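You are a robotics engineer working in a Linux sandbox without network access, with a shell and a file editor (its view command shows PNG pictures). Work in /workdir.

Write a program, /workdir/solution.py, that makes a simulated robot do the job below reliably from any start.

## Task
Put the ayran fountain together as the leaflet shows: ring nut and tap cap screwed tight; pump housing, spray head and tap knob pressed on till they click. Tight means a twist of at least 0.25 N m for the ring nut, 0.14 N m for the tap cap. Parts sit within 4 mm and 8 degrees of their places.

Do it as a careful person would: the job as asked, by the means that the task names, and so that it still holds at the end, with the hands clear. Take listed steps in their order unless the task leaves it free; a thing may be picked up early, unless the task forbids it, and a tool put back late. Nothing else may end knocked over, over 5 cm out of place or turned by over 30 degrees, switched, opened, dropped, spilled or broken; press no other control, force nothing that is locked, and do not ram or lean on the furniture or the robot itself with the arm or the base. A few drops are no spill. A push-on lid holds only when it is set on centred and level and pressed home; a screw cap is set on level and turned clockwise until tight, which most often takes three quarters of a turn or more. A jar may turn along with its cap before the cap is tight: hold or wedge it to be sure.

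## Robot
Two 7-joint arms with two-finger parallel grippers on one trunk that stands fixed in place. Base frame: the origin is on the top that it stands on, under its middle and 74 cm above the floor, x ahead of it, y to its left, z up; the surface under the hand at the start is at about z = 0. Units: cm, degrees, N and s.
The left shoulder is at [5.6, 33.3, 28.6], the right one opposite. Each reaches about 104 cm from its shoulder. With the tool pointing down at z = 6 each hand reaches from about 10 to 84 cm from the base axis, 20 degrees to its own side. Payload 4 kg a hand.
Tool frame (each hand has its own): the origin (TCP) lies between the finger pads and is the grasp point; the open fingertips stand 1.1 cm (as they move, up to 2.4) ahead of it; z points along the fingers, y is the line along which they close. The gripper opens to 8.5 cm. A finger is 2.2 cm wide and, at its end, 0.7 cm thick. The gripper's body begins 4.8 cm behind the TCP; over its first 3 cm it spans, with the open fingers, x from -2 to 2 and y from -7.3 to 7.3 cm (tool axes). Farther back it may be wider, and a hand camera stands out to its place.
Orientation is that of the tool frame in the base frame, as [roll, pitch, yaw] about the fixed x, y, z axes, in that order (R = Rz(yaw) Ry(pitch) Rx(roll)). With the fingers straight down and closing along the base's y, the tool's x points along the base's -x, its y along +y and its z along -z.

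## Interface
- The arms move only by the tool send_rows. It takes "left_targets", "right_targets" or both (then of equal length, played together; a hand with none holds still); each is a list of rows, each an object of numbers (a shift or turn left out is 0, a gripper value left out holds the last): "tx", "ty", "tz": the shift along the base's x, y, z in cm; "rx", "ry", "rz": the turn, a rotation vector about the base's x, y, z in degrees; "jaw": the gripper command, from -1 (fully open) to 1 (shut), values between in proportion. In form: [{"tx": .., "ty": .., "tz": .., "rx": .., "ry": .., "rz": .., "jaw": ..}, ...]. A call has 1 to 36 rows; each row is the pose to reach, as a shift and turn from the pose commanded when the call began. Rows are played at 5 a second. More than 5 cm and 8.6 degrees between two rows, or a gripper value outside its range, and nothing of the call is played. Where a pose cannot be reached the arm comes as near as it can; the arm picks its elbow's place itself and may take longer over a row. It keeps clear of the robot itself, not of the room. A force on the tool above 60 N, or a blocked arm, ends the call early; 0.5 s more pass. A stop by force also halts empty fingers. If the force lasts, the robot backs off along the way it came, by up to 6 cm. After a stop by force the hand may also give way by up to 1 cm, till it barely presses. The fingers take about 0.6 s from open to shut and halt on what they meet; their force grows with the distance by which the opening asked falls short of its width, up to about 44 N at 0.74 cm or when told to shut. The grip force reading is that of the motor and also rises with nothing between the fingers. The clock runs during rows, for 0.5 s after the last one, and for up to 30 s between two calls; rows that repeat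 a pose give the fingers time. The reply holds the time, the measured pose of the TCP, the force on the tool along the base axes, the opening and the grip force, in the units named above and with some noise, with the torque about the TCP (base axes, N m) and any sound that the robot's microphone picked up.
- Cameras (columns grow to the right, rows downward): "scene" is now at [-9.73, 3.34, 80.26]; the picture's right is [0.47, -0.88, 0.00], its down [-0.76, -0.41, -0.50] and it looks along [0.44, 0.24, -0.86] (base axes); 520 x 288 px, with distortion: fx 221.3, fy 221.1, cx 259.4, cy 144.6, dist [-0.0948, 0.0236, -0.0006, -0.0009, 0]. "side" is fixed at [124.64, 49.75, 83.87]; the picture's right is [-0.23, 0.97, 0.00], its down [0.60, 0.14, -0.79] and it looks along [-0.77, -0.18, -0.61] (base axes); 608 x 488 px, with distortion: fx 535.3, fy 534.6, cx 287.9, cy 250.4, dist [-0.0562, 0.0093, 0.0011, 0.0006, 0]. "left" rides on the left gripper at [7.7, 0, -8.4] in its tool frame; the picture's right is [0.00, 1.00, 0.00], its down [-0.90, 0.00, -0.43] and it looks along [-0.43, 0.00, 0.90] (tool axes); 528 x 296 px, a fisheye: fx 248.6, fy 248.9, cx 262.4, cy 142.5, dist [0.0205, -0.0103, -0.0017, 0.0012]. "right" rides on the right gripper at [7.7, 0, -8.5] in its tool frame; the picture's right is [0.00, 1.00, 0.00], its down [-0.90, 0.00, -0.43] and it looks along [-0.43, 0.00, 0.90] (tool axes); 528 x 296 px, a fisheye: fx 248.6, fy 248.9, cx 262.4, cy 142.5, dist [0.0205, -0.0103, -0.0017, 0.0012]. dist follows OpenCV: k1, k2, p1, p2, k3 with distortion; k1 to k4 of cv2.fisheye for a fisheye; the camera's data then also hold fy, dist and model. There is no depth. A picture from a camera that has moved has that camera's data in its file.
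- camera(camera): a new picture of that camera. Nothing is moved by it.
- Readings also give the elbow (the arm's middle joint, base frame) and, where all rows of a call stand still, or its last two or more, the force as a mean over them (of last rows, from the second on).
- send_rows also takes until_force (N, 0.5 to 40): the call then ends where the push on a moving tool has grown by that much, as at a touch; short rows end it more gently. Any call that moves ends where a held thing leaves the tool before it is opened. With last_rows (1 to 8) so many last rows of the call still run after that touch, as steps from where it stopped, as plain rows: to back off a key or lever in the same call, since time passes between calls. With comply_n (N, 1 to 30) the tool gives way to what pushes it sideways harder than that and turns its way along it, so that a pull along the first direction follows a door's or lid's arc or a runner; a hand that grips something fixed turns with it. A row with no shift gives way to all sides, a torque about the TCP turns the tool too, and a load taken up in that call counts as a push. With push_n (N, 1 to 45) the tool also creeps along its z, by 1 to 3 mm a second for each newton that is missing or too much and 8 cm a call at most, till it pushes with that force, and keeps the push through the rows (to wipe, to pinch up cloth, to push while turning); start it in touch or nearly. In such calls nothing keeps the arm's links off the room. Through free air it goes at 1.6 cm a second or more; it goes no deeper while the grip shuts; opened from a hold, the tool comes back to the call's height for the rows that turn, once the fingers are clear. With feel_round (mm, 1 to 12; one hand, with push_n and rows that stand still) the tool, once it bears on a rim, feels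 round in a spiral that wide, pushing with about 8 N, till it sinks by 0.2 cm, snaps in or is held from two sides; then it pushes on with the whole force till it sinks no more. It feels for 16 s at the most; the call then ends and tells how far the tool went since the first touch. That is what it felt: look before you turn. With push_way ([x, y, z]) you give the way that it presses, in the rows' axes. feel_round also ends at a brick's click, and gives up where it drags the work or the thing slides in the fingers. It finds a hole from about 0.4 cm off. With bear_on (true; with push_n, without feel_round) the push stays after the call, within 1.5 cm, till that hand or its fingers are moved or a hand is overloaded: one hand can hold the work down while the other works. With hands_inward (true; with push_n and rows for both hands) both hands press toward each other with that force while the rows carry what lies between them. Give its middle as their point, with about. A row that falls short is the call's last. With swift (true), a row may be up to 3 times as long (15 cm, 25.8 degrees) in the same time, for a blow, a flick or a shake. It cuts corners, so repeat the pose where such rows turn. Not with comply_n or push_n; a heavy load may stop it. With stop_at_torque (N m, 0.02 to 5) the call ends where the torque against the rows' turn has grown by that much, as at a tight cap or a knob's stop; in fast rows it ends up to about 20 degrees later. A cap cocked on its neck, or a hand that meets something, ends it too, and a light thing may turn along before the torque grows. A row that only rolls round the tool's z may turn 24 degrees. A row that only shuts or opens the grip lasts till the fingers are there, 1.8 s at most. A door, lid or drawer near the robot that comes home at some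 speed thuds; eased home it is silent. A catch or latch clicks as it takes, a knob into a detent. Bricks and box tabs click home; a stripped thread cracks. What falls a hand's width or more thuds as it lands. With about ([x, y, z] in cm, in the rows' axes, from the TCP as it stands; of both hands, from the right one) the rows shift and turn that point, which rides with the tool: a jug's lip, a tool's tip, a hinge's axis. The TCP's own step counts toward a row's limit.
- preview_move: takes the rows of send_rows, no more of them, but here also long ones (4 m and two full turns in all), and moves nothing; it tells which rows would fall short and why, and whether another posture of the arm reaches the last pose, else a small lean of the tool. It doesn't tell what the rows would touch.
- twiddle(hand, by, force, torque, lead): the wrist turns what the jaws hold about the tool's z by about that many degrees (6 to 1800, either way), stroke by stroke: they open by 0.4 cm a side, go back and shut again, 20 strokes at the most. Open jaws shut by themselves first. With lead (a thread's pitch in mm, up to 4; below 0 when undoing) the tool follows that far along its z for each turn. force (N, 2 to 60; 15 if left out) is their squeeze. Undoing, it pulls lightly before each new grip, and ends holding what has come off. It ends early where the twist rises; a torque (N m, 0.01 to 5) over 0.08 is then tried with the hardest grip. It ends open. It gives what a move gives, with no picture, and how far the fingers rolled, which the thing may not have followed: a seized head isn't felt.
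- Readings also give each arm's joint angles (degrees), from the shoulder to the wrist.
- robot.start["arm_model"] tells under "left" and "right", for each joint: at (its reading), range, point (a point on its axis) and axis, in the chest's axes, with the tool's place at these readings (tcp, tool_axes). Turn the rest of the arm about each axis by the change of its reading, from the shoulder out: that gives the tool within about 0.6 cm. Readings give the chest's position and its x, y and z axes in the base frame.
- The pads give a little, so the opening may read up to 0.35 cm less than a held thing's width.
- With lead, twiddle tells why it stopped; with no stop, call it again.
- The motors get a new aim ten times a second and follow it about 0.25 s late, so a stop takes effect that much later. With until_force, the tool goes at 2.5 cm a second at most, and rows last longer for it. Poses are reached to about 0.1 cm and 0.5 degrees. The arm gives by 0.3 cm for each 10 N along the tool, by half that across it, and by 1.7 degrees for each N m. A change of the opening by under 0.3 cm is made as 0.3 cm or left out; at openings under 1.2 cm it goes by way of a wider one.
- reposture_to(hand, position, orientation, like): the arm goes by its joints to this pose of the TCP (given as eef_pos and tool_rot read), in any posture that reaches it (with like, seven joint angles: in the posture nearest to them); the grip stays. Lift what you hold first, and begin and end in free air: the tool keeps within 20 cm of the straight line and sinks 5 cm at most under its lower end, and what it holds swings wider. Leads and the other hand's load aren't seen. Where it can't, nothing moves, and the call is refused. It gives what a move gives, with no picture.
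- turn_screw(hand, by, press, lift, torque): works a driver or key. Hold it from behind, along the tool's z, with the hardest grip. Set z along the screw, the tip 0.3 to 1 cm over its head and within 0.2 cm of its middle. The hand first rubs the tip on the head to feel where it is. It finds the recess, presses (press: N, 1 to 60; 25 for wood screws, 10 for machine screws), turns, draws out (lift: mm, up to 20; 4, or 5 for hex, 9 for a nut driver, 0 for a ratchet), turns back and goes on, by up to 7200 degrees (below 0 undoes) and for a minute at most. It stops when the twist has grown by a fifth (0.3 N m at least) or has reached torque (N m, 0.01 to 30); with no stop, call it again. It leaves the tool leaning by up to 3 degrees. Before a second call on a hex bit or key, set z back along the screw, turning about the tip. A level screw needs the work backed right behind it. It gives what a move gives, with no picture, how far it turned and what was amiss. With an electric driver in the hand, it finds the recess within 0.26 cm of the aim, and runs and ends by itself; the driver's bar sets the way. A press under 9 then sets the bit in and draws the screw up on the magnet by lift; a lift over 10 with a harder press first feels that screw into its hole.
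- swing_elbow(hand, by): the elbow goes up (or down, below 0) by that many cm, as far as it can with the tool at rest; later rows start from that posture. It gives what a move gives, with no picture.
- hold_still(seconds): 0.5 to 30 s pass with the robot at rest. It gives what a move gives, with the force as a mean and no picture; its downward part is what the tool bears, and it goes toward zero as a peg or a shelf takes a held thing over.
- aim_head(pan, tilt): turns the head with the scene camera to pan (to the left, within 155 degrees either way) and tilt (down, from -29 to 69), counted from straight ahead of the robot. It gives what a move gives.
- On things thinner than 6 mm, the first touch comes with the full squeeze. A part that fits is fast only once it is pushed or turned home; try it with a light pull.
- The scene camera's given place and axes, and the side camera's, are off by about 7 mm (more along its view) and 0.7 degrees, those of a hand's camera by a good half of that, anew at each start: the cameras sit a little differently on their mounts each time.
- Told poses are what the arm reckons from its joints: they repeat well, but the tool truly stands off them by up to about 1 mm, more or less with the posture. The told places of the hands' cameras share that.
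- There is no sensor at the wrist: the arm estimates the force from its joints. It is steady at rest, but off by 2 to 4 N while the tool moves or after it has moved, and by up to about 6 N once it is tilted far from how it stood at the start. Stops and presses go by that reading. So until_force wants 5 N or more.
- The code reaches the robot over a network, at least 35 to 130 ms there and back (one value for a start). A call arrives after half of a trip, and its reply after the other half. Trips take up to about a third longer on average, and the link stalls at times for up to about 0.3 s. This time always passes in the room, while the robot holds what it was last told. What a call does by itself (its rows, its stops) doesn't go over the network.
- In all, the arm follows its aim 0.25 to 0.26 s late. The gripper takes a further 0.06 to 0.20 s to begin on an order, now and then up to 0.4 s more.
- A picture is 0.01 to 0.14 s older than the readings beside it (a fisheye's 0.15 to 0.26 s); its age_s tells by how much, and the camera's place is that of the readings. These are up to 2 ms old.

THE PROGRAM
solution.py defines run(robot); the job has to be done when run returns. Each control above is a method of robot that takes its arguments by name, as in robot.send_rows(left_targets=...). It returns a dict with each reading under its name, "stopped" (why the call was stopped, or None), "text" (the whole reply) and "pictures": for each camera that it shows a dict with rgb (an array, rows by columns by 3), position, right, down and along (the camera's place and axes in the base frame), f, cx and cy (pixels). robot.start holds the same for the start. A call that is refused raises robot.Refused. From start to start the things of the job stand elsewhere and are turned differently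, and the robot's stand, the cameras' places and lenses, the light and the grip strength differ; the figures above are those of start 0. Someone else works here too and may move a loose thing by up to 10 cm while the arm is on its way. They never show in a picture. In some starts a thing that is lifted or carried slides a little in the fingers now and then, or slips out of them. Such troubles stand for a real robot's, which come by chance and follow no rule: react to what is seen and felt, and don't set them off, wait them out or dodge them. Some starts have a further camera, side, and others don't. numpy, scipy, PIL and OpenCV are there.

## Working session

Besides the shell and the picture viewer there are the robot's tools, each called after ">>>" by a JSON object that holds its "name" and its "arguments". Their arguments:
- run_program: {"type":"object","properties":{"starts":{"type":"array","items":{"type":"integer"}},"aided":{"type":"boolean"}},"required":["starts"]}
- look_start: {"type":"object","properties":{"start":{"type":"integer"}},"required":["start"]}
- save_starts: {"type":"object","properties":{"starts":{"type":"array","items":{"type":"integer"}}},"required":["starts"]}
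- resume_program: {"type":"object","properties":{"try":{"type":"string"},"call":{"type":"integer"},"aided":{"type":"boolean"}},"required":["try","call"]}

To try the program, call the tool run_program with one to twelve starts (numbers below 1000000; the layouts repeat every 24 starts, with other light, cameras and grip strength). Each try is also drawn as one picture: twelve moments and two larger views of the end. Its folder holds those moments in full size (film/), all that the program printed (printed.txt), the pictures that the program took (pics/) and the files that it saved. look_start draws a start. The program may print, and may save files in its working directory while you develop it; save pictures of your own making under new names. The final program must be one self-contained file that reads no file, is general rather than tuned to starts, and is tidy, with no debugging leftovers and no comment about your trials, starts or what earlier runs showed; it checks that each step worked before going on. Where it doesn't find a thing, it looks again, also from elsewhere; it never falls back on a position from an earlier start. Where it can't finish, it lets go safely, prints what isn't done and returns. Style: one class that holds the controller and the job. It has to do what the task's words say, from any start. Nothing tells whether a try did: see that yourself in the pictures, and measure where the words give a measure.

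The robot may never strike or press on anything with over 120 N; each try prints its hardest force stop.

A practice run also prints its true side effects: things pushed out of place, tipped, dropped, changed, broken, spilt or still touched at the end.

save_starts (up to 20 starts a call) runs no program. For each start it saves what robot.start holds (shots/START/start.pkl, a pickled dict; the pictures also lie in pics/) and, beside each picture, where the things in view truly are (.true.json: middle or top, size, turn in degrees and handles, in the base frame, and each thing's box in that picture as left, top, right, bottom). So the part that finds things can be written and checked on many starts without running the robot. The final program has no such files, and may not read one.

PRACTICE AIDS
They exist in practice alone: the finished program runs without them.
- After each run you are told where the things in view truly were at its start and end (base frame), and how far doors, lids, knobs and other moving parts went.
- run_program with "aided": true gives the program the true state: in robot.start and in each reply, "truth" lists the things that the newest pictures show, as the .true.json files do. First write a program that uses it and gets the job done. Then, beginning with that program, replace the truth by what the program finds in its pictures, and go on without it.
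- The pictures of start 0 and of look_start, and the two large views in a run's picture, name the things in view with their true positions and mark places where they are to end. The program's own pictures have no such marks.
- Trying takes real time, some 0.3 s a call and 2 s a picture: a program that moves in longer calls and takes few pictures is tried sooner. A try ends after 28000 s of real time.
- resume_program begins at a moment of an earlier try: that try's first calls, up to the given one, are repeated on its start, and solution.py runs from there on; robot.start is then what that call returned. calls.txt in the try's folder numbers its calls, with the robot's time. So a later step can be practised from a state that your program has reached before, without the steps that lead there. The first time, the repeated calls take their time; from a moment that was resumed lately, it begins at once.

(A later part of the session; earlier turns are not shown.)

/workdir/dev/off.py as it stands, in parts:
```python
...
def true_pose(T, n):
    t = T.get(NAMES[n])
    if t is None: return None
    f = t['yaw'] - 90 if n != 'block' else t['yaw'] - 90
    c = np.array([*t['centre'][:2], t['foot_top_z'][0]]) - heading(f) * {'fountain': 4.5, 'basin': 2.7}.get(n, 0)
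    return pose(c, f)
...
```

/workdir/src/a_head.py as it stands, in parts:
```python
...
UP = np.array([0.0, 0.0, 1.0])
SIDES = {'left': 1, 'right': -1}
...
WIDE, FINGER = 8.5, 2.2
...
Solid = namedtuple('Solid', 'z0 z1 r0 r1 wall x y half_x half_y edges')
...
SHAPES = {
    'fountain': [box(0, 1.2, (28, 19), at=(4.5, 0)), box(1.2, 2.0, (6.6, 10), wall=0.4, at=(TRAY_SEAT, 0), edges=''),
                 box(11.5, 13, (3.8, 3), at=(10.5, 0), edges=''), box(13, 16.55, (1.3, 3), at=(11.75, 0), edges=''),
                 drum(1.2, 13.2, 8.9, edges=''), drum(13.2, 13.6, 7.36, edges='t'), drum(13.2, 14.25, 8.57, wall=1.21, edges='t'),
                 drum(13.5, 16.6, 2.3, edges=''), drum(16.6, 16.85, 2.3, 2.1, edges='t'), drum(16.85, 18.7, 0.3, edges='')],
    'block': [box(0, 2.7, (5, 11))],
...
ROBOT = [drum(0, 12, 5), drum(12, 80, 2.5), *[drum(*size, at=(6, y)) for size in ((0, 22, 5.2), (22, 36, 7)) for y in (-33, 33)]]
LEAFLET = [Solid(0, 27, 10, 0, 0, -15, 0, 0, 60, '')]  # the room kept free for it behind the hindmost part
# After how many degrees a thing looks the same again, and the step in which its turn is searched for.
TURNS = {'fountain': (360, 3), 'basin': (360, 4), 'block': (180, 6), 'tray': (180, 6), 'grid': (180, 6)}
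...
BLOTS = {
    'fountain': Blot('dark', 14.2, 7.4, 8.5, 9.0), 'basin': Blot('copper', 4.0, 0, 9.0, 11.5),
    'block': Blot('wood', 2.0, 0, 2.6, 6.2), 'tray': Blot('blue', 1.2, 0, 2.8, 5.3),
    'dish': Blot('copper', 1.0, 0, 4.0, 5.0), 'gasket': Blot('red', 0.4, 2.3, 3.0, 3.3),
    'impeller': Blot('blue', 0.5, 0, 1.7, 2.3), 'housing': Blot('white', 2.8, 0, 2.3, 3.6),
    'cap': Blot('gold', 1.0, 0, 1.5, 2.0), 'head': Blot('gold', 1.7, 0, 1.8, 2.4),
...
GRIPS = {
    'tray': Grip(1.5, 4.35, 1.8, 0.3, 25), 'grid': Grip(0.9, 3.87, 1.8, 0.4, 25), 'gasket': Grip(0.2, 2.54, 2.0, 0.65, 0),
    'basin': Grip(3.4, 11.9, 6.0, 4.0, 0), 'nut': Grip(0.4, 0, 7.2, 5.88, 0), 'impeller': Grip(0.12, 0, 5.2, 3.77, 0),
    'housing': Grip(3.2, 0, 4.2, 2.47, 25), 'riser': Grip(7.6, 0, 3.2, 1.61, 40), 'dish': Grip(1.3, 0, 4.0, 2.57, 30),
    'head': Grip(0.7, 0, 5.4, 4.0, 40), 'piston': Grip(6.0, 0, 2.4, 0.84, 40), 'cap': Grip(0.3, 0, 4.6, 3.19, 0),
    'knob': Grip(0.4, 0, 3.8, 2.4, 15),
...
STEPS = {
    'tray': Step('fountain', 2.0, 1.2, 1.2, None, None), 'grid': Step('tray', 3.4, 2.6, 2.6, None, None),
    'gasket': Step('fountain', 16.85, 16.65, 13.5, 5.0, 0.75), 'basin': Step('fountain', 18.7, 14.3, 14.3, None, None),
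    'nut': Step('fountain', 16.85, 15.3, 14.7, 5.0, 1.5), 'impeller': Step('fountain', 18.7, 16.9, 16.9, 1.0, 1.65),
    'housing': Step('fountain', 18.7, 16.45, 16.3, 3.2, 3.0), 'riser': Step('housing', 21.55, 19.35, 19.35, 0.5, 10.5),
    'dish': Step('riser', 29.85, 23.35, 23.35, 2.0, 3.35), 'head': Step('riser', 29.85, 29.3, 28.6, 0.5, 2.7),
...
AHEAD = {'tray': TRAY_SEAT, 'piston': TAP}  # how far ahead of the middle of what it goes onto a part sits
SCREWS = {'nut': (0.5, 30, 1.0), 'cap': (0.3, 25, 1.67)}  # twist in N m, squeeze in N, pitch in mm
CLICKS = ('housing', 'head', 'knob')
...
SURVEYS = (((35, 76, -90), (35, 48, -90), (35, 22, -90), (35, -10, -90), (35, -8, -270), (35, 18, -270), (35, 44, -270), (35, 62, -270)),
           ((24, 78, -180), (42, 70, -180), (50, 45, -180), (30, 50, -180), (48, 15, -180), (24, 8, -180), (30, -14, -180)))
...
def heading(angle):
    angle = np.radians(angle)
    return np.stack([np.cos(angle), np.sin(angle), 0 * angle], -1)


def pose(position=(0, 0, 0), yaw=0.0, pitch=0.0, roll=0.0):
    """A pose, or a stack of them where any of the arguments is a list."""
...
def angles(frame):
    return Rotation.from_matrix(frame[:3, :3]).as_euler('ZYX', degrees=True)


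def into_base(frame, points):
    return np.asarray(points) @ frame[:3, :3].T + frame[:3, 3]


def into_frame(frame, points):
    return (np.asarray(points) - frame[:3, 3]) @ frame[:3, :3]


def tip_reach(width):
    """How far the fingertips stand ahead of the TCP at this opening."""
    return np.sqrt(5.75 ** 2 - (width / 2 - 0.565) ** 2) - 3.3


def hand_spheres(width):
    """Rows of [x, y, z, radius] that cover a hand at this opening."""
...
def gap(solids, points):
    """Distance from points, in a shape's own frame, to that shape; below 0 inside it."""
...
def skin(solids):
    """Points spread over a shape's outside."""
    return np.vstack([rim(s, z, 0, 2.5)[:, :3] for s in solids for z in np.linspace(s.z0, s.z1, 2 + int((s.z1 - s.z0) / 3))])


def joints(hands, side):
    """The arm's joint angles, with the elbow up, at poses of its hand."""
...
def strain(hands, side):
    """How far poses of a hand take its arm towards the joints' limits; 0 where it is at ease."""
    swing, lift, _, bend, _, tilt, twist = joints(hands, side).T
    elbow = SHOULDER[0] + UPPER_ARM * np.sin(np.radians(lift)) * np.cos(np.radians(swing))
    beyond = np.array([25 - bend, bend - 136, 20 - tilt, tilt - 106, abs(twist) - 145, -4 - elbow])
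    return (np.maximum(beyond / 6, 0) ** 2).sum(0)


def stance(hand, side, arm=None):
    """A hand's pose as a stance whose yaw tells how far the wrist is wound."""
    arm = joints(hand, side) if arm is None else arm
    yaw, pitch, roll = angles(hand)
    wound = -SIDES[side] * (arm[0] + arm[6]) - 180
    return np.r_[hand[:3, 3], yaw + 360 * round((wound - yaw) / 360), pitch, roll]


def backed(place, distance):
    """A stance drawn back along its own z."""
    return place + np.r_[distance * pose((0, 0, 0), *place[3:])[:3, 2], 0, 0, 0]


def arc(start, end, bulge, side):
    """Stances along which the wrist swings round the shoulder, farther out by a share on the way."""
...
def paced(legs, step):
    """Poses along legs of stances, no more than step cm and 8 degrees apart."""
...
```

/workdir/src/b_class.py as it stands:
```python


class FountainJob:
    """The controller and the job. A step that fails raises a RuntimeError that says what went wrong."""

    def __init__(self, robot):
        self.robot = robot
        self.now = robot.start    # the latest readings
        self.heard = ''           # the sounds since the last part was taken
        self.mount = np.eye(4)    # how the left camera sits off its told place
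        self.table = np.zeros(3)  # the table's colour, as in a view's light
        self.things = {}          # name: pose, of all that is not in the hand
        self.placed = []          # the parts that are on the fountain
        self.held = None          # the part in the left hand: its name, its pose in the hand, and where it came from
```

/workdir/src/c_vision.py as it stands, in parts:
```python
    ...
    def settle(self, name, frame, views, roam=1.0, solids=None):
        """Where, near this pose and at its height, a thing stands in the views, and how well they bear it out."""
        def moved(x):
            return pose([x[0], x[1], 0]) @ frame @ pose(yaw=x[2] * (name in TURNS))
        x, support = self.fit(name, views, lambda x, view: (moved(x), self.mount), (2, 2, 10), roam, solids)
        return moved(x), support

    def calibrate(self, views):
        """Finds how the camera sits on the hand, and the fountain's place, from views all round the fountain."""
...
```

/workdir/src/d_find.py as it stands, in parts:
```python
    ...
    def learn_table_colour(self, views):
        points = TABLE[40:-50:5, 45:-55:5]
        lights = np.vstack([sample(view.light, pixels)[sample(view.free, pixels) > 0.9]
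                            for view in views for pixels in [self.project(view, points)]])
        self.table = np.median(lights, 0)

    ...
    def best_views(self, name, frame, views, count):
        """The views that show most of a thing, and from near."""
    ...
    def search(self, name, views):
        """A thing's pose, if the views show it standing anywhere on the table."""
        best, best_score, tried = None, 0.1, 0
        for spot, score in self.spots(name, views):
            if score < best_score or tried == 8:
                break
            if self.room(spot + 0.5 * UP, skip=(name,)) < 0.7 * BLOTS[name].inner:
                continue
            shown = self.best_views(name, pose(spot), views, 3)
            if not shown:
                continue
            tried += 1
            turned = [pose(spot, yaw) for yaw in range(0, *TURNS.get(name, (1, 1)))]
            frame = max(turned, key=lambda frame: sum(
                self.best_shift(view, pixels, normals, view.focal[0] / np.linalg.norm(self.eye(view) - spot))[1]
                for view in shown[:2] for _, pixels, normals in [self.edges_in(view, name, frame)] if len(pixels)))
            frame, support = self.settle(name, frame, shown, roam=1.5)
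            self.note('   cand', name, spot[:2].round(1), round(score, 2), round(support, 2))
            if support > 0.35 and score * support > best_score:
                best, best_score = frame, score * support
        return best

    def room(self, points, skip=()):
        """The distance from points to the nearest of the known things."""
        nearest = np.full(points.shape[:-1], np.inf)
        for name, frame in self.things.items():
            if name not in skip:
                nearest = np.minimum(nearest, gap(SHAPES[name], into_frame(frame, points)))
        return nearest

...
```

View /workdir/tmp/m.png

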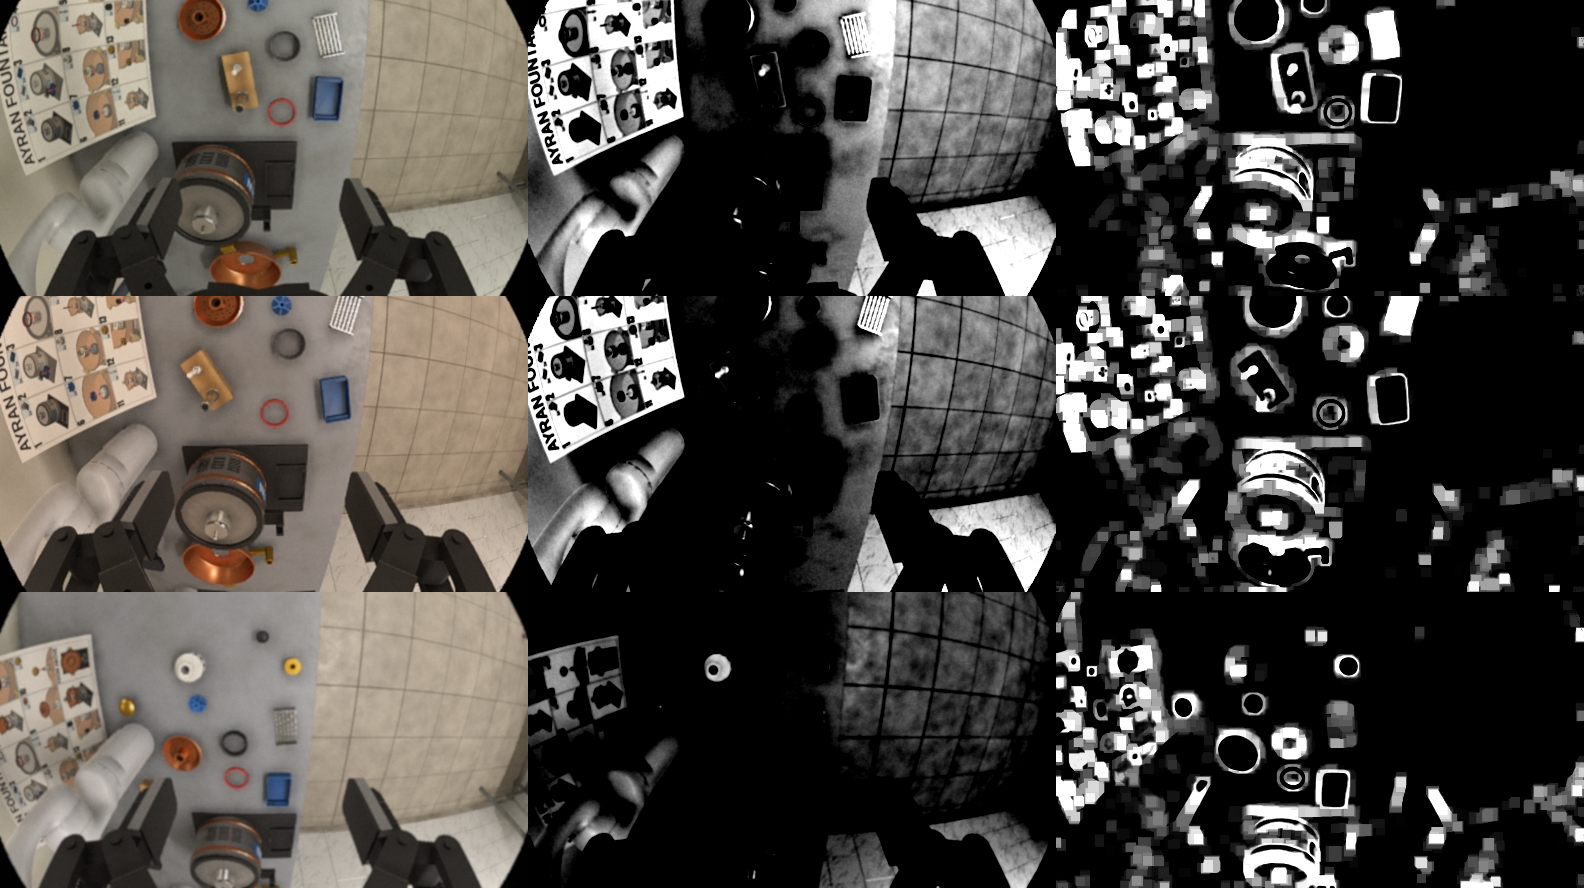

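```bash
cd /workdir && sed -i 's/tried == 8/tried == 16/; s/best, best_score, tried = None, 0.1, 0/best, best_score, tried = None, 0.12, 0/' src/d_find.py && cat > src/e_motion.py <<'EOF'

    # ------------------------------------------------------------------ moving

    def call(self, control, **arguments):
        reply = getattr(self.robot, control)(**arguments)
        self.now = {**self.now, **reply}
        self.heard += str(reply.get('heard', ''))
        if 'left the tool' in (reply['stopped'] or ''):
            raise RuntimeError('it slipped out of the fingers')
        return reply

    def hand(self, side='left'):
        return pose(self.now[f'{side}_eef_pos'], *self.now[f'{side}_tool_rot'][::-1]) @ pose(pitch=180)

    def here(self, side='left'):
        return stance(self.hand(side), side, self.now[f'{side}_joint angles'])

    def look(self):
        picture = self.call('camera', camera='left')['pictures']['left']
        return self.view_of(picture, self.hand(), self.now['left_width'])

    @staticmethod
    def rows(start, frames, width=None):
        turns = Rotation.from_matrix(frames[:, :3, :3] @ start[:3, :3].T).as_rotvec(degrees=True)
        jaw = {} if width is None else {'jaw': 1 - 2 * width / WIDE}
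        return [dict(zip(('tx', 'ty', 'tz', 'rx', 'ry', 'rz'), row), **jaw)
                for row in np.c_[frames[:, :3, 3] - start[:3, 3], turns].tolist()]

    def follow(self, frames, side='left', width=None, touch=None):
        """Takes a hand through poses. With touch (N) it stops at that push and returns True."""
        options, size = ({'until_force': touch}, 36) if touch else ({}, 20)
        frames = frames if touch else np.concatenate([frames, frames[[-1, -1]]])
        for piece in np.array_split(frames, -(-len(frames) // size)):
            stopped = self.call('send_rows', **{f'{side}_targets': self.rows(self.hand(side), piece, width)}, **options)['stopped']
            if stopped and touch:
                return True
            if stopped or np.linalg.norm((self.hand(side) - piece[-1])[:3, 3]) > 1.5:
                raise RuntimeError(f'the {side} hand did not get where it was sent')
        return False

    def glide(self, goal, step=2.0, side='left', **options):
        """Moves a hand in a straight line, by step cm a row."""
        return self.follow(paced([[self.here(side), stance(goal, side)]], step), side, **options)

    def set_jaws(self, width, sides=('left',)):
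        self.call('send_rows', **{f'{side}_targets': [{'jaw': 1 - 2 * width / WIDE}] * 4 for side in sides})

    def gaps(self, hands, spheres, skip=()):
        """For each pose of a hand, the distance from each of its spheres to what stands around."""
        points = spheres[:, :3] @ hands[:, :3, :3].transpose(0, 2, 1) + hands[:, None, :3, 3]
        nearest = np.min([self.room(points, skip), gap(ROBOT, points), points[..., 2]], 0)
        loose = [frame[0, 3] for name, frame in self.things.items() if name in STEPS and name not in self.placed]
        if loose:
            nearest = np.minimum(nearest, gap(LEAFLET, points - [self.hindmost, 90, 0]))
        return nearest - spheres[:, 3]

    @staticmethod
    def bulk(width, name=None, grasp=None):
        """The spheres that cover a hand and the part that it holds."""
        load = into_base(grasp, skin(SHAPES[name])) if name else np.empty((0, 3))
        return np.vstack([hand_spheres(width), np.c_[load, np.zeros(len(load))]])

    def awkwardness(self, hands, spheres, side='left', skip=(), backs=(0, 3, 7, 12)):
        """How hard each pose is to come to along the hand's z, for what stands around and for the joints."""
        crowding = [np.exp(-self.gaps(hands @ pose(back * UP), spheres, skip) / 0.35).sum(1) for back in backs]
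        return np.sum(crowding, 0) + strain(hands, side) + strain(hands @ pose(backs[-1] * UP), side) + (joints(hands, side)[:, 6] / 400) ** 2

    def travel(self, goal, side='left', width=None):
        """Takes a hand to a pose by the shortest way that keeps well clear of everything."""
        start, end = self.here(side), stance(goal, side)
        spheres = self.bulk(max(width or 0, self.now[f'{side}_width']), *(self.held or ())[:2] if side == 'left' else ())
        ways = []
        for leave, arrive, bulge in product((0, 4, 9, 15, 22, 30), (0, 4, 9, 15, 22, 30), (0, 0.35)):
            middle = arc(backed(start, leave), backed(end, arrive), bulge, side)
            ways.append([[start, middle[0]]] * (leave > 0) + [middle] + [[middle[-1], end]] * (arrive > 0))
        best, best_cost = None, np.inf
        for hands, legs in sorted(((paced(legs, 1.5), legs) for legs in ways), key=lambda way: len(way[0])):
            if len(hands) >= best_cost:
                break
            cost = len(hands) + (100 * np.exp(-self.gaps(hands, spheres).min(1) / 0.6) + 5 * strain(hands, side)).sum()
            if cost < best_cost:
                best, best_cost = legs, cost
        self.note('travel', side, end.round(1), 'cost', round(best_cost), 'gap', self.gaps(paced(best, 1.5), spheres).min().round(1))
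        self.follow(paced(best, 3.0 if self.held else 4.5), side, width)
        if abs(self.now[f'{side}_joint angles'][2]) > 20 and self.gaps(goal[None], spheres).min() > 3:
            self.raise_elbow(goal, side)

    def raise_elbow(self, goal, side):
        """Brings the elbow, which drifts aside on long ways, back up."""
        try:
            self.call('reposture_to', hand=side, position=goal[:3, 3].tolist(), like=joints(goal, side).tolist(),
                      orientation=angles(goal @ pose(pitch=180))[::-1].tolist())
        except self.robot.Refused:
            return
        self.glide(goal, side=side)

    def easiest(self, hands, width, **options):
        return hands[self.awkwardness(hands, self.bulk(width), **options).argmin()]

    def look_from(self, goal, width=None):
        self.travel(goal, width=width)
        return self.look()
EOF
cat > src/f_job.py <<'EOF'

    # ------------------------------------------------------------------ getting the lie of the table

    def survey(self):
        """Finds the fountain, the camera's seat on the hand, and all the parts."""
        self.travel(pose((48, -30, 44), -120), 'right')
        views, missing = [], list(BLOTS)
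        for points in SURVEYS:
            views += [self.look_from(pose((x, y, 36), yaw), WIDE) for x, y, yaw in points]
            self.learn_table_colour(views)
            if 'fountain' in missing and not self.find(['fountain'], views):
                self.circle_fountain(views)
            missing = self.find([name for name in missing if name not in self.things], views)
            if not missing:
                break
        if 'fountain' in missing:
            raise RuntimeError('the fountain is nowhere to be seen')
        self.hindmost = min(frame[0, 3] for name, frame in self.things.items())

    def circle_fountain(self, views):
        around = ((-270, 26, 4, 7), (-270, 27, 0, -6), (-180, 25, -5, 4), (-180, 34, 4, -8), (-90, 27, 0, 7), (-90, 30, 5, -7))
        axis = self.things['fountain'][:3, 3]
        close = [self.look_from(pose(axis + height * UP, yaw) @ pose((ahead, aside, 0))) for yaw, height, ahead, aside in around]
        support = self.calibrate(close + self.best_views('fountain', self.things['fountain'], views, 2))
        self.note('calibrated', support)
        if support < 0.5:
            del self.things['fountain']

    def find_again(self, name, views=()):
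        """Looks for a thing that is not where it was: first around there, then all over the table."""
        name = 'block' if name in ('riser', 'piston') else name
        near = self.things.get(name, self.hand())[:3, 3] * [1, 1, 0]
        views, before = list(views), dict(self.things)
        rounds = [[(*near[:2] + 6 * heading(yaw)[:2], yaw) for yaw in (-90, -270)], *SURVEYS]
        for points in rounds:
            hands = [pose((x, y, 36), yaw) for x, y, yaw in points]
            self.things = dict(before)
            views += [self.look_from(hand, WIDE) for hand in hands if strain(hand, 'left') < 4]
            if not self.find([name], views):
                return
        raise RuntimeError('it is nowhere to be seen')

    def sighted(self, name, frame, views, solids=None, roam=1.0):
        """A thing's pose near the one expected, or None if the views don't show it there."""
        seen, support = self.settle(name, frame, views, roam, solids)
        self.note('sighted', name, seen, support, (seen - frame)[:2, 3].round(2))
        return seen if support > 0.4 else None

    # ------------------------------------------------------------------ taking a part and setting it on

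    def seat(self, name):
        """Where a part is to stand, at the table's height."""
        frame = self.things[STEPS[name].onto] @ pose((AHEAD.get(name, 0), 0, 0))
        return pose(frame[:3, 3] * [1, 1, 0], angles(frame)[0])

    def plan(self, name):
        """The easiest way to hold a part: the hand's pose in the part's frame, and the part's turns at both ends."""
        grip, step = GRIPS[name], STEPS[name]
        turns = pose(yaw=np.arange(0, 360, 180 if name in TURNS else 15))
        plans = []
        for lean, way in product({0, grip.lean / 2, -grip.lean / 2, grip.lean, -grip.lean}, (1, -1) if grip.aside else (0,)):
            height = grip.height + FINGER / 2 * abs(np.sin(np.radians(lean)))
            hold = pose((0, way * grip.aside, height), pitch=lean) @ pose(tip_reach(grip.width) * UP)
            spheres = np.vstack([hand_spheres(grip.opening), hand_spheres(grip.width)])
            take = self.awkwardness(self.things[name] @ turns @ hold, spheres, skip=(name,))
            put = self.awkwardness(self.seat(name) @ pose(step.rest * UP) @ turns @ hold, spheres, skip=(name,))
            plans.append((take.min() + put.min() + (lean / 40) ** 2, hold, turns[take.argmin()], turns[put.argmin()]))
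        best = min(plans, key=lambda plan: plan[0])
        self.note('plan', name, np.round([plan[0] for plan in plans], 1), angles(best[1]).round())
        return best[1:]

    def take(self, name):
        """Picks a part up, and returns the turn with which it is to be set on."""
        grip = GRIPS[name]
        top = max(solid.z1 for solid in SHAPES[name])
        for _ in range(4):
            hold, turn, final_turn = self.plan(name)
            back = pose(max(top + 2.5, 6.5 - self.things[name][2, 3]) * UP - grip.height * UP)
            view = self.look_from(self.things[name] @ turn @ hold @ back, grip.opening)
            seen = self.sighted(name, self.things[name], [view])
            if seen is None:
                self.find_again(name, [view])
                continue
            moved, self.things[name] = np.linalg.norm((seen - self.things[name])[:3, 3]), seen
            if moved < 0.6:
                break
        else:
            raise RuntimeError('it would not stay in sight')
        goal = self.things[name] @ turn @ hold
        self.glide(goal @ pose((top - grip.height + 1.0) * UP))
        if self.glide(goal, 0.5, touch=8):
            raise RuntimeError('the fingers met something on their way to it')
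        self.glide(goal)
        self.set_jaws(0)
        if not -0.45 < self.now['left_width'] - grip.width < 0.3 or self.now['left_width'] < 0.15:
            raise RuntimeError('the fingers did not close on it')
        origin = self.things.pop(name) @ turn
        origin = pose((self.hand() @ np.linalg.inv(hold))[1, 3] * 0 * UP) @ origin
        self.held = name, np.linalg.inv(self.hand()) @ origin, origin
        self.heard = ''
        self.note('gripped', name, self.look())
        self.glide(pose(3.0 * UP) @ self.hand(), 1.0)
        self.note('lifted', name, self.look())
        self.glide(self.hand() @ pose(5 * UP))
        return final_turn

    def put(self, name, turn):
        """Sets the held part on its seat and lets go of it."""
        step = STEPS[name]
        seat = self.seat(name) @ turn

        def hand_at(height):
            return seat @ pose(height * UP) @ np.linalg.inv(self.held[1])
        self.travel(hand_at(step.entry + 1.0) @ pose(4 * UP))
        self.glide(hand_at(step.entry + 0.8))
        self.note('hover', name, self.look(), seat)
        self.glide(hand_at(step.rest - 0.4), 0.2, touch=7)
        if self.foot() > step.rest + 0.3:
            self.note('feel', name, self.foot())
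            self.call('send_rows', left_targets=[{}] * 2, push_n=9, feel_round=6, push_way=[0, 0, -1])
            self.glide(pose((step.rest - 0.4 - self.foot()) * UP) @ self.hand(), 0.2, touch=7)
        self.note('set', name, self.foot())
        if self.foot() > step.rest + 0.3:
            raise RuntimeError('it would not go on')
        if name == 'piston':
            self.glide(pose((step.home - 0.3 - self.foot()) * UP) @ self.hand(), 0.3, touch=25)
            self.note('set', name, self.foot())
        self.things[name] = self.hand() @ self.held[1]
        self.placed.append(name)
        self.let_go()

    def foot(self):
        return (self.hand() @ self.held[1])[2, 3]

    def let_go(self):
        name, self.held = self.held[0], None
        self.set_jaws(GRIPS[name].width + 1.0)
        self.glide(self.hand() @ pose(5 * UP), 1.0)

    # ------------------------------------------------------------------ the basin

    def carry(self, grasp, goal, step, touch=None):
        """Moves the basin, whose pose in the right hand is grasp, with both hands."""
        start = self.hand('right') @ grasp
        frames = paced([[np.r_[frame[:3, 3], angles(frame)] for frame in (start, goal)]], step)
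        for piece in np.array_split(frames, -(-len(frames) // 34)):
            start = self.hand('right') @ grasp
            rows = self.rows(start, piece if touch else np.concatenate([piece, piece[[-1, -1]]]))
            if self.call('send_rows', left_targets=rows, right_targets=rows, about=(start - self.hand('right'))[:3, 3].tolist(),
                         **({'until_force': touch} if touch else {}))['stopped']:
                return True
        return False

    def move_basin(self):
        grip, step = GRIPS['basin'], STEPS['basin']
        for _ in range(4):
            basin = self.things['basin']
            views = [self.look_from(basin @ pose((x, y, 20), yaw), WIDE) for x, y, yaw in ((0, 7, -270), (0, -5, -90))]
            seen = self.sighted('basin', basin, views)
            if seen is not None:
                break
            self.find_again('basin', views)
        else:
            raise RuntimeError('it would not stay in sight')
        self.things['basin'], seat, holds = seen, self.seat('basin'), {}
        for side, sign in SIDES.items():
            options = pose((0, sign * grip.aside, grip.height + tip_reach(grip.width)), [-90, 90])
            costs = sum(self.awkwardness(frame @ options, self.bulk(grip.opening), side, ('basin',), (0, 5))
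                        for frame in (seen, seat @ pose(step.rest * UP)))
            holds[side] = options[(costs + [0, 0.5]).argmin()]
            self.travel(seen @ holds[side] @ pose(5 * UP), side, grip.opening)
        for side, hold in holds.items():
            if self.glide(seen @ hold, 0.5, side, touch=8):
                raise RuntimeError('the fingers met something on their way to it')
            self.glide(seen @ hold, side=side)
        self.set_jaws(0, SIDES)
        if any(abs(self.now[f'{side}_width'] - grip.width) > 0.4 for side in SIDES):
            raise RuntimeError('the fingers did not close on it')
        grasp = np.linalg.inv(self.hand('right')) @ seen
        self.note('gripped', 'basin', self.look())
        self.carry(grasp, seen @ pose(2 * UP), 0.5)
        self.note('lifted', 'basin', self.look())
        self.carry(grasp, seen @ pose((step.entry + 2) * UP), 2.0)
        self.carry(grasp, seat @ pose((step.entry + 2) * UP), 2.0)
        self.note('hover', 'basin', self.look(), seat)
        self.carry(grasp, seat @ pose(17.5 * UP), 0.4, touch=8)
        self.note('hover', 'basin', self.look(), seat)
        self.carry(grasp, seat @ pose((step.rest - 0.4) * UP), 0.15, touch=8)
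        self.things['basin'] = self.hand('right') @ grasp
        self.note('set', 'basin', self.things['basin'][2, 3])
        if self.things['basin'][2, 3] > step.rest + 0.3:
            raise RuntimeError('it would not go on')
        self.placed.append('basin')
        self.set_jaws(grip.opening, SIDES)
        self.carry(grasp, self.things['basin'] @ pose(6 * UP), 1.5)
        self.travel(pose((48, -30, 44), -120), 'right')

    # ------------------------------------------------------------------ making a part fast

    def over(self, name, height, width):
        """The easiest pose of an upright hand with its fingertips that high over a part's foot."""
        hands = pose(self.things[name][:3, 3] + (height + tip_reach(width)) * UP, np.arange(0, 360, 15))
        costs = self.awkwardness(hands, self.bulk(width), skip=(name,), backs=(0, 5))
        return hands[(costs + abs(hands[:, :2, 0] - self.hand()[:2, 0]).sum(1) / 4).argmin()]

    def screw(self, name):
        """Turns a part clockwise till it is tight."""
        grip, (twist, squeeze, lead) = GRIPS[name], SCREWS[name]
        goal = self.over(name, grip.height, grip.width)
        self.travel(goal @ pose(4 * UP), width=grip.width + 0.8)
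        if self.glide(goal, 0.4, touch=8):
            raise RuntimeError('the fingers met something on their way to it')
        for _ in range(6):
            reply = self.call('twiddle', hand='left', by=720, force=squeeze, torque=twist, lead=lead)
            self.note('twiddle', name, reply['stopped'], reply.get('fingers rolled'), reply.get('strokes'), self.here().round(2))
            if 'torque asked for' in (reply['stopped'] or ''):
                break
            self.glide(pose((*goal[:2, 3], self.hand()[2, 3]), angles(self.hand())[0]))
        else:
            raise RuntimeError('it did not get tight')
        self.glide(self.hand() @ pose(4 * UP), 1.0)

    def press(self, name):
        """Presses a part home with the fingertips, and feels that it is there."""
        step = STEPS[name]
        goal = self.over(name, step.felt, step.apart)
        self.travel(goal @ pose(4 * UP), width=step.apart)
        self.glide(goal @ pose(1.0 * UP), 0.5, touch=8)
        deep = pose((step.home - self.things[name][2, 3] - 2.0) * UP) @ goal
        for force in (7, 20, 30, 40):
            self.glide(deep, 0.2, touch=force)
            height = self.hand()[2, 3] - tip_reach(self.now['left_width']) - step.felt
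            self.note('pressed', name, force, round(height - step.home, 2), self.heard, self.now['left_width'])
            if height < step.home + 0.2 and (name not in CLICKS or 'snap' in self.heard):
                break
        else:
            raise RuntimeError('it would not go home')
        self.glide(self.hand() @ pose(4 * UP), 1.0)

    def confirm(self, name):
        """Sees that a part stands in its place."""
        step = STEPS[name]
        expected = self.seat(name) @ pose(step.home * UP)
        self.things[name] = expected
        if name == 'basin':
            views = [self.look_from(expected @ pose((x, 0, 15), -180), WIDE) for x in (-3, 10)]
        elif name in TURNS:
            views = [self.look_from(self.hand() @ pose(4 * UP))]
        else:
            top = max(solid.z1 for solid in SHAPES[name])
            views = [self.look_from(self.over(name, max(top, step.entry - step.home) + 3, 4), 4)]
        seen = self.sighted(name, expected, views, roam=0.5)
        if seen is None or np.linalg.norm((seen - expected)[:3, 3]) > 0.5:
            raise RuntimeError('it does not stand in its place')
        self.things[name] = seen

    # ------------------------------------------------------------------ the job

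    def fit_part(self, name):
        if name not in self.things:
            self.find_again(name)
        if name == 'basin':
            self.move_basin()
        else:
            self.put(name, self.take(name))
        if name in SCREWS:
            self.screw(name)
        if STEPS[name].felt:
            self.press(name)
        self.confirm(name)

    def run(self):
        self.survey()
        for name in STEPS:
            self.fit_part(name)
        self.glide(self.hand() @ pose(5 * UP))
EOF
cat > src/g_run.py <<'EOF'


def run(robot):
    FountainJob(robot).run()
EOF
cat > dev/debug.py <<'EOF'


import pickle, time, traceback
np.set_printoptions(suppress=True, linewidth=200)
NAMES = {'fountain': 'ayran fountain', 'tray': 'drip tray', 'grid': 'drip grid', 'gasket': 'basin gasket', 'basin': 'copper basin', 'impeller': 'impeller', 'riser': 'riser tube', 'dish': 'froth dish', 'piston': 'tap piston', 'nut': 'ring nut', 'housing': 'pump housing', 'head': 'spray head', 'cap': 'tap cap', 'knob': 'tap knob', 'block': 'drying block'}


class Debug(FountainJob):
    def __init__(self, robot):
        super().__init__(robot)
        self.truth, self.count, self.calls, self.stage, self.inhand = {}, 0, 0, 'survey', None
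        self.learn(robot.start)

    def learn(self, r):
        t = r.get('truth')
        for x in (t['things'] if isinstance(t, dict) else t or []):
            old = self.truth.get(x['name'])
            short = [k for k, v in NAMES.items() if v == x['name']]
            if old and short and np.linalg.norm(np.subtract(old['centre'], x['centre'])) > 0.4 and short[0] != self.stage:
                print(f'[{self.calls}] MOVED', x['name'], old['centre'], x['centre'], x['tilt'])
            self.truth[x['name']] = x

    def true(self, n):
        t = self.truth.get(NAMES[n])
        if t is None: return None
        f = t['yaw'] - 90
        return np.array([*t['centre'][:2], t['foot_top_z'][0]]) - heading(f) * {'fountain': 4.5, 'basin': 2.7}.get(n, 0), t['yaw'] - 90, t['tilt']

    def err(self, n, F):
        t = self.true(n)
        if t is None: return ''
        return f"err {(F[:3, 3] - t[0]).round(2)}" + (f" yaw {(angles(F)[0] - t[1] + 90) % 180 - 90:.1f}" if n in TURNS else '') + (f' tilt {t[2]}' if t[2] else '')

    def call(self, control, **a):
        self.calls += 1
        r = getattr(self.robot, control)(**a)
        self.learn(r)
        if (r['stopped'] and 'as much as was asked' not in r['stopped']) or r.get('heard'):
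            print(f'[{self.calls}] {control} stopped:', r['stopped'], '| heard', r.get('heard'))
        for l in r['text'].split('\n'):
            if 'reach' in l or 'short' in l: print(f'[{self.calls}]   >', l)
        robot, self.robot = self.robot, SimpleNamespace(**{control: lambda **k: r})
        try: return super().call(control, **a)
        finally: self.robot = robot

    def view_of(self, picture, hand, width):
        self.count += 1
        p = dict(picture); p.update(tcp=self.now['left_eef_pos'], rpy=self.now['left_tool_rot'], width=width, q=self.now['left_joint angles'],
                                    truth=dict(self.truth), mount=self.mount, things=dict(self.things), held=self.held, placed=list(self.placed), table=self.table)
        pickle.dump(p, open(f'p{self.count:03d}_{self.stage}.pkl', 'wb'))
        v = super().view_of(picture, hand, width); v.number = self.count
        return v

    def fit_part(self, name):
        self.stage = name
        print(f'[{self.calls}] ==== {name} t={self.now["clock"]}')
        return super().fit_part(name)

    def find(self, names, views):
        r = super().find(names, views)
        for n in names:
            print(f'[{self.calls}] found', n, *((self.things[n][:2, 3].round(1), self.err(n, self.things[n])) if n in self.things else ('NOT',)))
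        return r

    def note(self, what, *w):
        head = f'[{self.calls}] {what}'
        if what == 'calibrated': print(head, round(w[0], 2), self.err('fountain', self.things['fountain']), self.mount[:3, 3].round(2), angles(self.mount).round(2))
        elif what == 'sighted': print(head, w[0], f'p{self.count} sup {w[2]:.2f} shift', w[3], self.err(w[0], w[1]))
        elif what in ('gripped', 'lifted', 'hover'):
            t = self.true(w[0])
            belief = self.held[1][:3, 3].round(2) if self.held else ''
            print(head, w[0], f'p{self.count} w {self.now["left_width"]} stance', self.here().round(1), 'belief', belief, *(('true', into_frame(self.hand(), t[0]).round(2), 'tilt', t[2]) if t else ()),
                  *(('to seat', (t[0] - w[2][:3, 3]).round(2)) if t and what == 'hover' else ()), 'F', self.now['left_contact_force'])
        elif what == 'set': print(head, w[0], round(w[1], 2), 'true', self.true(w[0]))
        else: print(head, *w)


def run(robot):
    job = Debug(robot)
    try: job.run()
    except Exception:
        traceback.print_exc(file=__import__('sys').stdout); job.look()
    print('END', job.now['clock'], job.calls, job.placed)
    f = job.true('fountain')
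    if f:
        for n in STEPS:
            t = job.true(n)
            if t: print('  final', n, into_frame(pose(f[0], f[1]), t[0]).round(2), 'tilt', t[2], *((round(t[1] - f[1], 1),) if n in TURNS else ()))
EOF
cat > dev/mk.sh <<'EOF'
#!/bin/bash
cd /workdir
cat src/[a-f]_*.py > solution.py
if [ "$1" = final ]; then cat src/g_run.py >> solution.py; else cat dev/debug.py >> solution.py; fi
python -m py_compile solution.py && wc -l solution.py
EOF
chmod +x dev/mk.sh
python - <<'EOF'
p='/workdir/src/b_class.py'; s=open(p).read()
s=s.replace("        self.placed = [] ","        self.hindmost = 0.0       # the x of the hindmost thing at the start\n        self.placed = [] ")
open(p,'w').write(s)
p='/workdir/src/e_motion.py'; s=open(p).read()
s=s.replace('''        nearest = np.min([self.room(points, skip), gap(ROBOT, points), points[..., 2]], 0)
        loose = [frame[0, 3] for name, frame in self.things.items() if name in STEPS and name not in self.placed]
        if loose:
            nearest = np.minimum(nearest, gap(LEAFLET, points - [self.hindmost, 90, 0]))
        return nearest - spheres[:, 3]
''','''        fixed = gap(ROBOT, points), gap(LEAFLET, points - [self.hindmost, 0, 0]), points[..., 2]
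        return np.min([self.room(points, skip), *fixed], 0) - spheres[:, 3]
''')
open(p,'w').write(s)
p='/workdir/src/a_head.py'; s=open(p).read()
s=s.replace("Solid(0, 27, 10, 0, 0, -15, 0, 0, 60, '')","Solid(0, 27, 10, 0, 0, -15, 65, 0, 25, '')")
open(p,'w').write(s)
p='/workdir/src/f_job.py'; s=open(p).read()
s=s.replace("        origin = pose((self.hand() @ np.linalg.inv(hold))[1, 3] * 0 * UP) @ origin\n","")
open(p,'w').write(s)
EOF
dev/mk.sh
```

```text
1009 solution.py
```

>>> {"name": "run_program", "arguments": {"starts": [7], "aided": true}}

```text
start 7: the program ran to its end; ended at 60 s after 34 calls; force stops 0; side effects: none; picture: runs/021_start7/film.png
truly, at the start (base frame, cm): ayran fountain middle [27.6, 27.9, 9.4], turned 97.0 degrees; drip tray middle [47.3, 48.6, 1.1], turned 97.0 degrees; drip grid middle [47.4, 59.3, 1.0], turned 85.0 degrees; basin gasket middle [38.8, 45.9, 0.4], turned 81.0 degrees; copper basin middle [36.9, -1.9, 3.0], turned 77.0 degrees; impeller middle [39.0, 63.2, 0.9], turned 75.0 degrees; riser tube middle [29.2, 44.2, 5.8], turned 115.0 degrees; froth dish middle [27.2, 61.7, 1.7], turned 81.0 degrees; tap piston middle [26.9, 49.3, 4.6], turned 115.0 degrees; ring nut middle [38.5, 55.3, 0.8], turned 78.0 degrees; pump housing middle [38.0, 70.0, 2.6], turned 87.0 degrees; spray head middle [30.2, 75.5, 1.4], turned 65.0 degrees; tap cap middle [50.8, 69.2, 0.8], turned 115.0 degrees; tap knob middle [39.7, 81.1, 1.2], turned 100.0 degrees; leaflet middle [8.8, 62.4, 13.3], turned 84.0 degrees; drying block middle [28.0, 46.8, 1.4], turned 115.0 degrees
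truly, at the end (base frame, cm): ayran fountain middle [27.6, 27.9, 9.4], turned 97.0 degrees; drip tray middle [47.3, 48.6, 1.1], turned 97.0 degrees; drip grid middle [47.4, 59.3, 1.0], turned 85.0 degrees; basin gasket middle [38.8, 45.9, 0.4], turned 81.0 degrees; copper basin middle [36.9, -1.9, 3.0], turned 77.0 degrees; impeller middle [39.0, 63.2, 0.9], turned 75.0 degrees; riser tube middle [29.2, 44.2, 5.8], turned 115.0 degrees; froth dish middle [27.2, 61.7, 1.7], turned 81.0 degrees; tap piston middle [26.9, 49.3, 4.6], turned 115.0 degrees; ring nut middle [38.5, 55.3, 0.8], turned 78.0 degrees; pump housing middle [38.0, 70.0, 2.6], turned 87.0 degrees; spray head middle [30.2, 75.5, 1.4], turned 65.0 degrees; tap cap middle [50.8, 69.2, 0.8], turned 115.0 degrees; tap knob middle [39.7, 81.1, 1.2], turned 100.0 degrees; drying block middle [28.0, 46.8, 1.4], turned 115.0 degrees; leaflet middle [8.8, 62.4, 13.3], turned 84.0 degrees
 cost 27 gap 25.7
[3] travel left [ 35.  76.  36. -90.   0.   0.] cost 15 gap 21.6
[7] travel left [ 35.  48.  36. -90.   0.   0.] cost 19 gap 19.1
[9] travel left [ 35.  22.  36. -90.   0.   0.] cost 18 gap 17.2
[13] travel left [ 35. -10.  36. -90.   0.   0.] cost 22 gap 18.2
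[17] travel left [  35.   -8.   36. -270.    0.    0.] cost 23 gap 23.9
[22] travel left [  35.   18.   36. -270.    0.    0.] cost 18 gap 19.1
[24] travel left [  35.   44.   36. -270.    0.    0.] cost 18 gap 17.2
[28] travel left [  35.   62.   36. -270.    0.    0.] cost 13 gap 18.0
[32]    cand fountain [23.2 27.6] 0.57 0.88
[32] found fountain [23.1 27.5] err [-0.02  0.12  0.  ] yaw -0.3
[32] travel left [  16.1   31.5   26.  -270.     0.     0. ] cost 138189 gap -4.3
[33]   > left hand out of reach, approached as far as the arm can: row 10 (row 10: the arm would meet the robot's body; short by 3.6 cm and 0.0 degrees)
Traceback (most recent call last):
  File "solution.py", line 1001, in run
    try: job.run()
         ~~~~~~~^^
  File "solution.py", line 918, in run
    self.survey()
    ~~~~~~~~~~~^^
  File "solution.py", line 658, in survey
    self.circle_fountain(views)
    ~~~~~~~~~~~~~~~~~~~~^^^^^^^
  File "solution.py", line 669, in circle_fountain
    close = [self.look_from(pose(axis + height * UP, yaw) @ pose((ahead, aside, 0))) for yaw, height, ahead, aside in around]
             ~~~~~~~~~~~~~~^^^^^^^^^^^^^^^^^^^^^^^^^^^^^^^^^^^^^^^^^^^^^^^^^^^^^^^^^
  File "solution.py", line 645, in look_from
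    self.travel(goal, width=width)
    ~~~~~~~~~~~^^^^^^^^^^^^^^^^^^^
  File "solution.py", line 628, in travel
    self.follow(paced(best, 3.0 if self.held else 4.5), side, width)
    ~~~~~~~~~~~^^^^^^^^^^^^^^^^^^^^^^^^^^^^^^^^^^^^^^^^^^^^^^^^^^^^^
  File "solution.py", line 585, in follow
    raise RuntimeError(f'the {side} hand did not get where it was sent')
RuntimeError: the left hand did not get where it was sent
END 59.4 34 []
  final tray [26.58 18.14  0.  ] tilt 0 0.0
  final grid [27.98 28.75  0.  ] tilt 0 -12.0
  final gasket [17.81 16.5   0.  ] tilt 0
  final basin [  7.56 -29.79   0.  ] tilt 0 -20.0
  final nut [18.66 25.87  0.  ] tilt 0
  final impeller [20.12 33.65  0.  ] tilt 0
  final housing [19.95 40.52  0.  ] tilt 0
  final riser [ 8.07 15.98  0.5 ] tilt 0
  final dish [ 8.22 33.6   0.  ] tilt 0
  final head [12.88 46.93  0.  ] tilt 0
  final piston [ 6.41 21.33  0.5 ] tilt 0
  final cap [32.56 38.16  0.  ] tilt 0
  final knob [22.99 51.33  0.  ] tilt 0
```

```bash
cd /workdir && python - <<'EOF'
p='/workdir/src/e_motion.py'; s=open(p).read()
s=s.replace('''    def easiest(self, hands, width, **options):
        return hands[self.awkwardness(hands, self.bulk(width), **options).argmin()]

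    def look_from(self, goal, width=None):
        self.travel(goal, width=width)
        return self.look()
''','''    def look_from(self, goal, width=None):
        self.travel(goal, width=width)
        return self.look()

    def tour(self, hands):
        """The views from those of these poses that the left hand can take with ease."""
        easy = self.awkwardness(np.array(hands), hand_spheres(WIDE), backs=(0,)) < 2
        return [self.look_from(hand, WIDE) for hand in np.array(hands)[easy]]
''')
open(p,'w').write(s)
p='/workdir/src/f_job.py'; s=open(p).read()
s=s.replace("views += [self.look_from(pose((x, y, 36), yaw), WIDE) for x, y, yaw in points]","views += self.tour([pose((x, y, 36), yaw) for x, y, yaw in points])")
s=s.replace('''        around = ((-270, 26, 4, 7), (-270, 27, 0, -6), (-180, 25, -5, 4), (-180, 34, 4, -8), (-90, 27, 0, 7), (-90, 30, 5, -7))
        axis = self.things['fountain'][:3, 3]
        close = [self.look_from(pose(axis + height * UP, yaw) @ pose((ahead, aside, 0))) for yaw, height, ahead, aside in around]
''','''        around = ((1, 3, 26, -270), (9, 0, 28, -270), (5, -6, 25, -180), (2, 8, 33, -180), (9, -2, 27, -90), (1, -4, 29, -90))
        close = self.tour([pose(self.things['fountain'][:3, 3] + place[:3], place[3]) for place in around])
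''')
s=s.replace('''            hands = [pose((x, y, 36), yaw) for x, y, yaw in points]
            self.things = dict(before)
            views += [self.look_from(hand, WIDE) for hand in hands if strain(hand, 'left') < 4]
''','''            self.things = dict(before)
            views += self.tour([pose((x, y, 36), yaw) for x, y, yaw in points])
''')
s=s.replace("views = [self.look_from(basin @ pose((x, y, 20), yaw), WIDE) for x, y, yaw in ((0, 7, -270), (0, -5, -90))]","views = self.tour(basin @ pose([(3, 4, 20), (3, -4, 20), (0, 0, 22)], [-270, -90, -180]))")
s=s.replace("views = [self.look_from(expected @ pose((x, 0, 15), -180), WIDE) for x in (-3, 10)]","views = self.tour(expected @ pose([(3, 0, 15), (12, 0, 12)], [-90, -180]))")
open(p,'w').write(s)
p='/workdir/dev/debug.py'; s=open(p).read()
s=s.replace("class Debug(","LOG = open('log.txt', 'w', buffering=1)\n\n\ndef print(*a, **k):\n    __import__('builtins').print(*a, file=LOG)\n\n\nclass Debug(")
s=s.replace("traceback.print_exc(file=__import__('sys').stdout); job.look()","print(traceback.format_exc()[-700:]); job.look()")
open(p,'w').write(s)
EOF
cat > dev/dry.py <<'EOF'
from off import *
import json, warnings
class Kin:
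    class Refused(Exception): pass
    def __init__(s, st):
        s.H={h:pose(st[h+'_eef_pos'],*st[h+'_tool_rot'][::-1])@pose(pitch=180) for h in SIDES}; s.w={'left':8.5,'right':8.5}; s.t=0; s.n=0; s.grip=0; s.start=s.r()
    def r(s,**k):
        o={'stopped':None,'clock':s.t}
        for h,H in s.H.items():
            o[h+'_eef_pos']=H[:3,3].tolist(); o[h+'_tool_rot']=angles(H@pose(pitch=180))[::-1].tolist(); o[h+'_width']=s.w[h]; o[h+'_joint angles']=joints(H,h).tolist()
        s.n+=1
        return {**o,**k}
    def send_rows(s,about=(0,0,0),**k):
        piv=s.H['right'][:3,3]+about
        for h in SIDES:
            rows=k.get(h+'_targets')
            if not rows: continue
            assert len(rows)<=36
            H0=s.H[h]; prev=H0
            for r in rows:
                H=H0.copy(); R=Rotation.from_rotvec([r.get(a,0) for a in('rx','ry','rz')],degrees=True).as_matrix(); H[:3,:3]=R@H0[:3,:3]
                p=piv if np.any(about) else H0[:3,3]
                H[:3,3]=p+R@(H0[:3,3]-p)+[r.get(a,0) for a in('tx','ty','tz')]
                assert np.linalg.norm((H-prev)[:3,3])<5 and np.degrees(Rotation.from_matrix(H[:3,:3]@prev[:3,:3].T).magnitude())<8.6
                prev=H
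                if 'jaw' in r: s.w[h]=(1-r['jaw'])*4.25 or s.grip
            s.H[h]=prev; s.t+=0.2*len(rows)+.5
        return s.r(heard='snap')
    def twiddle(s,**k): return s.r(stopped='torque asked for')
class Dry(FountainJob):
    def look(s): return None
    def note(s,what,*w):
        if what=='travel' and (w[-1]<1.0 or w[3]>150): print('   ',s.stage,what,*w)
        if what=='plan' and (w[1].min()>s.limit or s.verbose): print('   ',what,*w)
    def sighted(s,name,frame,views,**k):
        if not len(views): print('   no views',name)
        return frame
    def learn_table_colour(s,v): s.nv=len(v)
    def calibrate(s,v): s.nc=len(v); return 1
    def best_views(s,*a): return []
    def find(s,names,views):
        for n in names:
            for m in ([n,'riser','piston'] if n=='block' else [n]): s.things[m]=true_pose(s.T,m)
        return []
    def follow(s,frames,side='left',width=None,touch=None):
        st=strain(frames,side).max()
        if st>3: print('   ',s.stage,'strain',side,round(st,1),joints(frames[strain(frames,side).argmax()],side).round())
        return super().follow(frames,side,width,touch)
    def fit_part(s,name):
        s.stage=name; s.robot.grip=GRIPS[name].width; super().fit_part(name)
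    def press(s,name): s.robot.grip=0; super().press(name)
for k in (map(int,sys.argv[1:]) if sys.argv[1:] else range(24)):
    T={}
    for f in glob.glob(f'/workdir/shots/{k}/pics/*.true.json'):
        for t in json.load(open(f))['things']: T[t['name']]=t
    rb=Kin(pickle.load(open(f'/workdir/shots/{k}/start.pkl','rb'))); j=Dry(rb); j.T=T; j.stage='survey'; j.limit=12; j.verbose=len(sys.argv)==2
    print('layout',k); t=time.time(); j.run(); print('  time',round(rb.t),'calls',rb.n,'cpu',round(time.time()-t),'views',j.nv,j.nc)
EOF
cd dev && python dry.py 7
```

```text
layout 7
    plan tray [18.6 20.3  1.   2.3 57.7 28.6  1.1  2.5 83.2 38.2] [  0. -25.   0.]
    plan grid [33.4 33.4  3.1  3.2 56.2 30.7  4.3  4.3 59.2 37.5] [  0. -25.   0.]
    plan gasket [22.3 22.3] [0. 0. 0.]
    plan nut [7.1] [0. 0. 0.]
    plan impeller [14.] [0. 0. 0.]
    plan housing [0.3 0.5 0.3 0.2 0.7] [  0. -12.   0.]
    plan riser [ 0.3 10.4  0.3  0.4  1.1] [  0. -20.   0.]
    plan dish [15.3  7.2 11.5 11.4  8.6] [  0. -30.   0.]
    plan head [2.2 3.  1.2 1.3 2.8] [  0. -20.   0.]
    plan piston [ 0.  12.2  0.3  0.4  1. ] [0. 0. 0.]
    plan cap [9.5] [0. 0. 0.]
    plan knob [5.8 4.4 3.6 3.6 4.4] [ 0. 15.  0.]
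  time 546 calls 254 cpu 8 views 8 6
```

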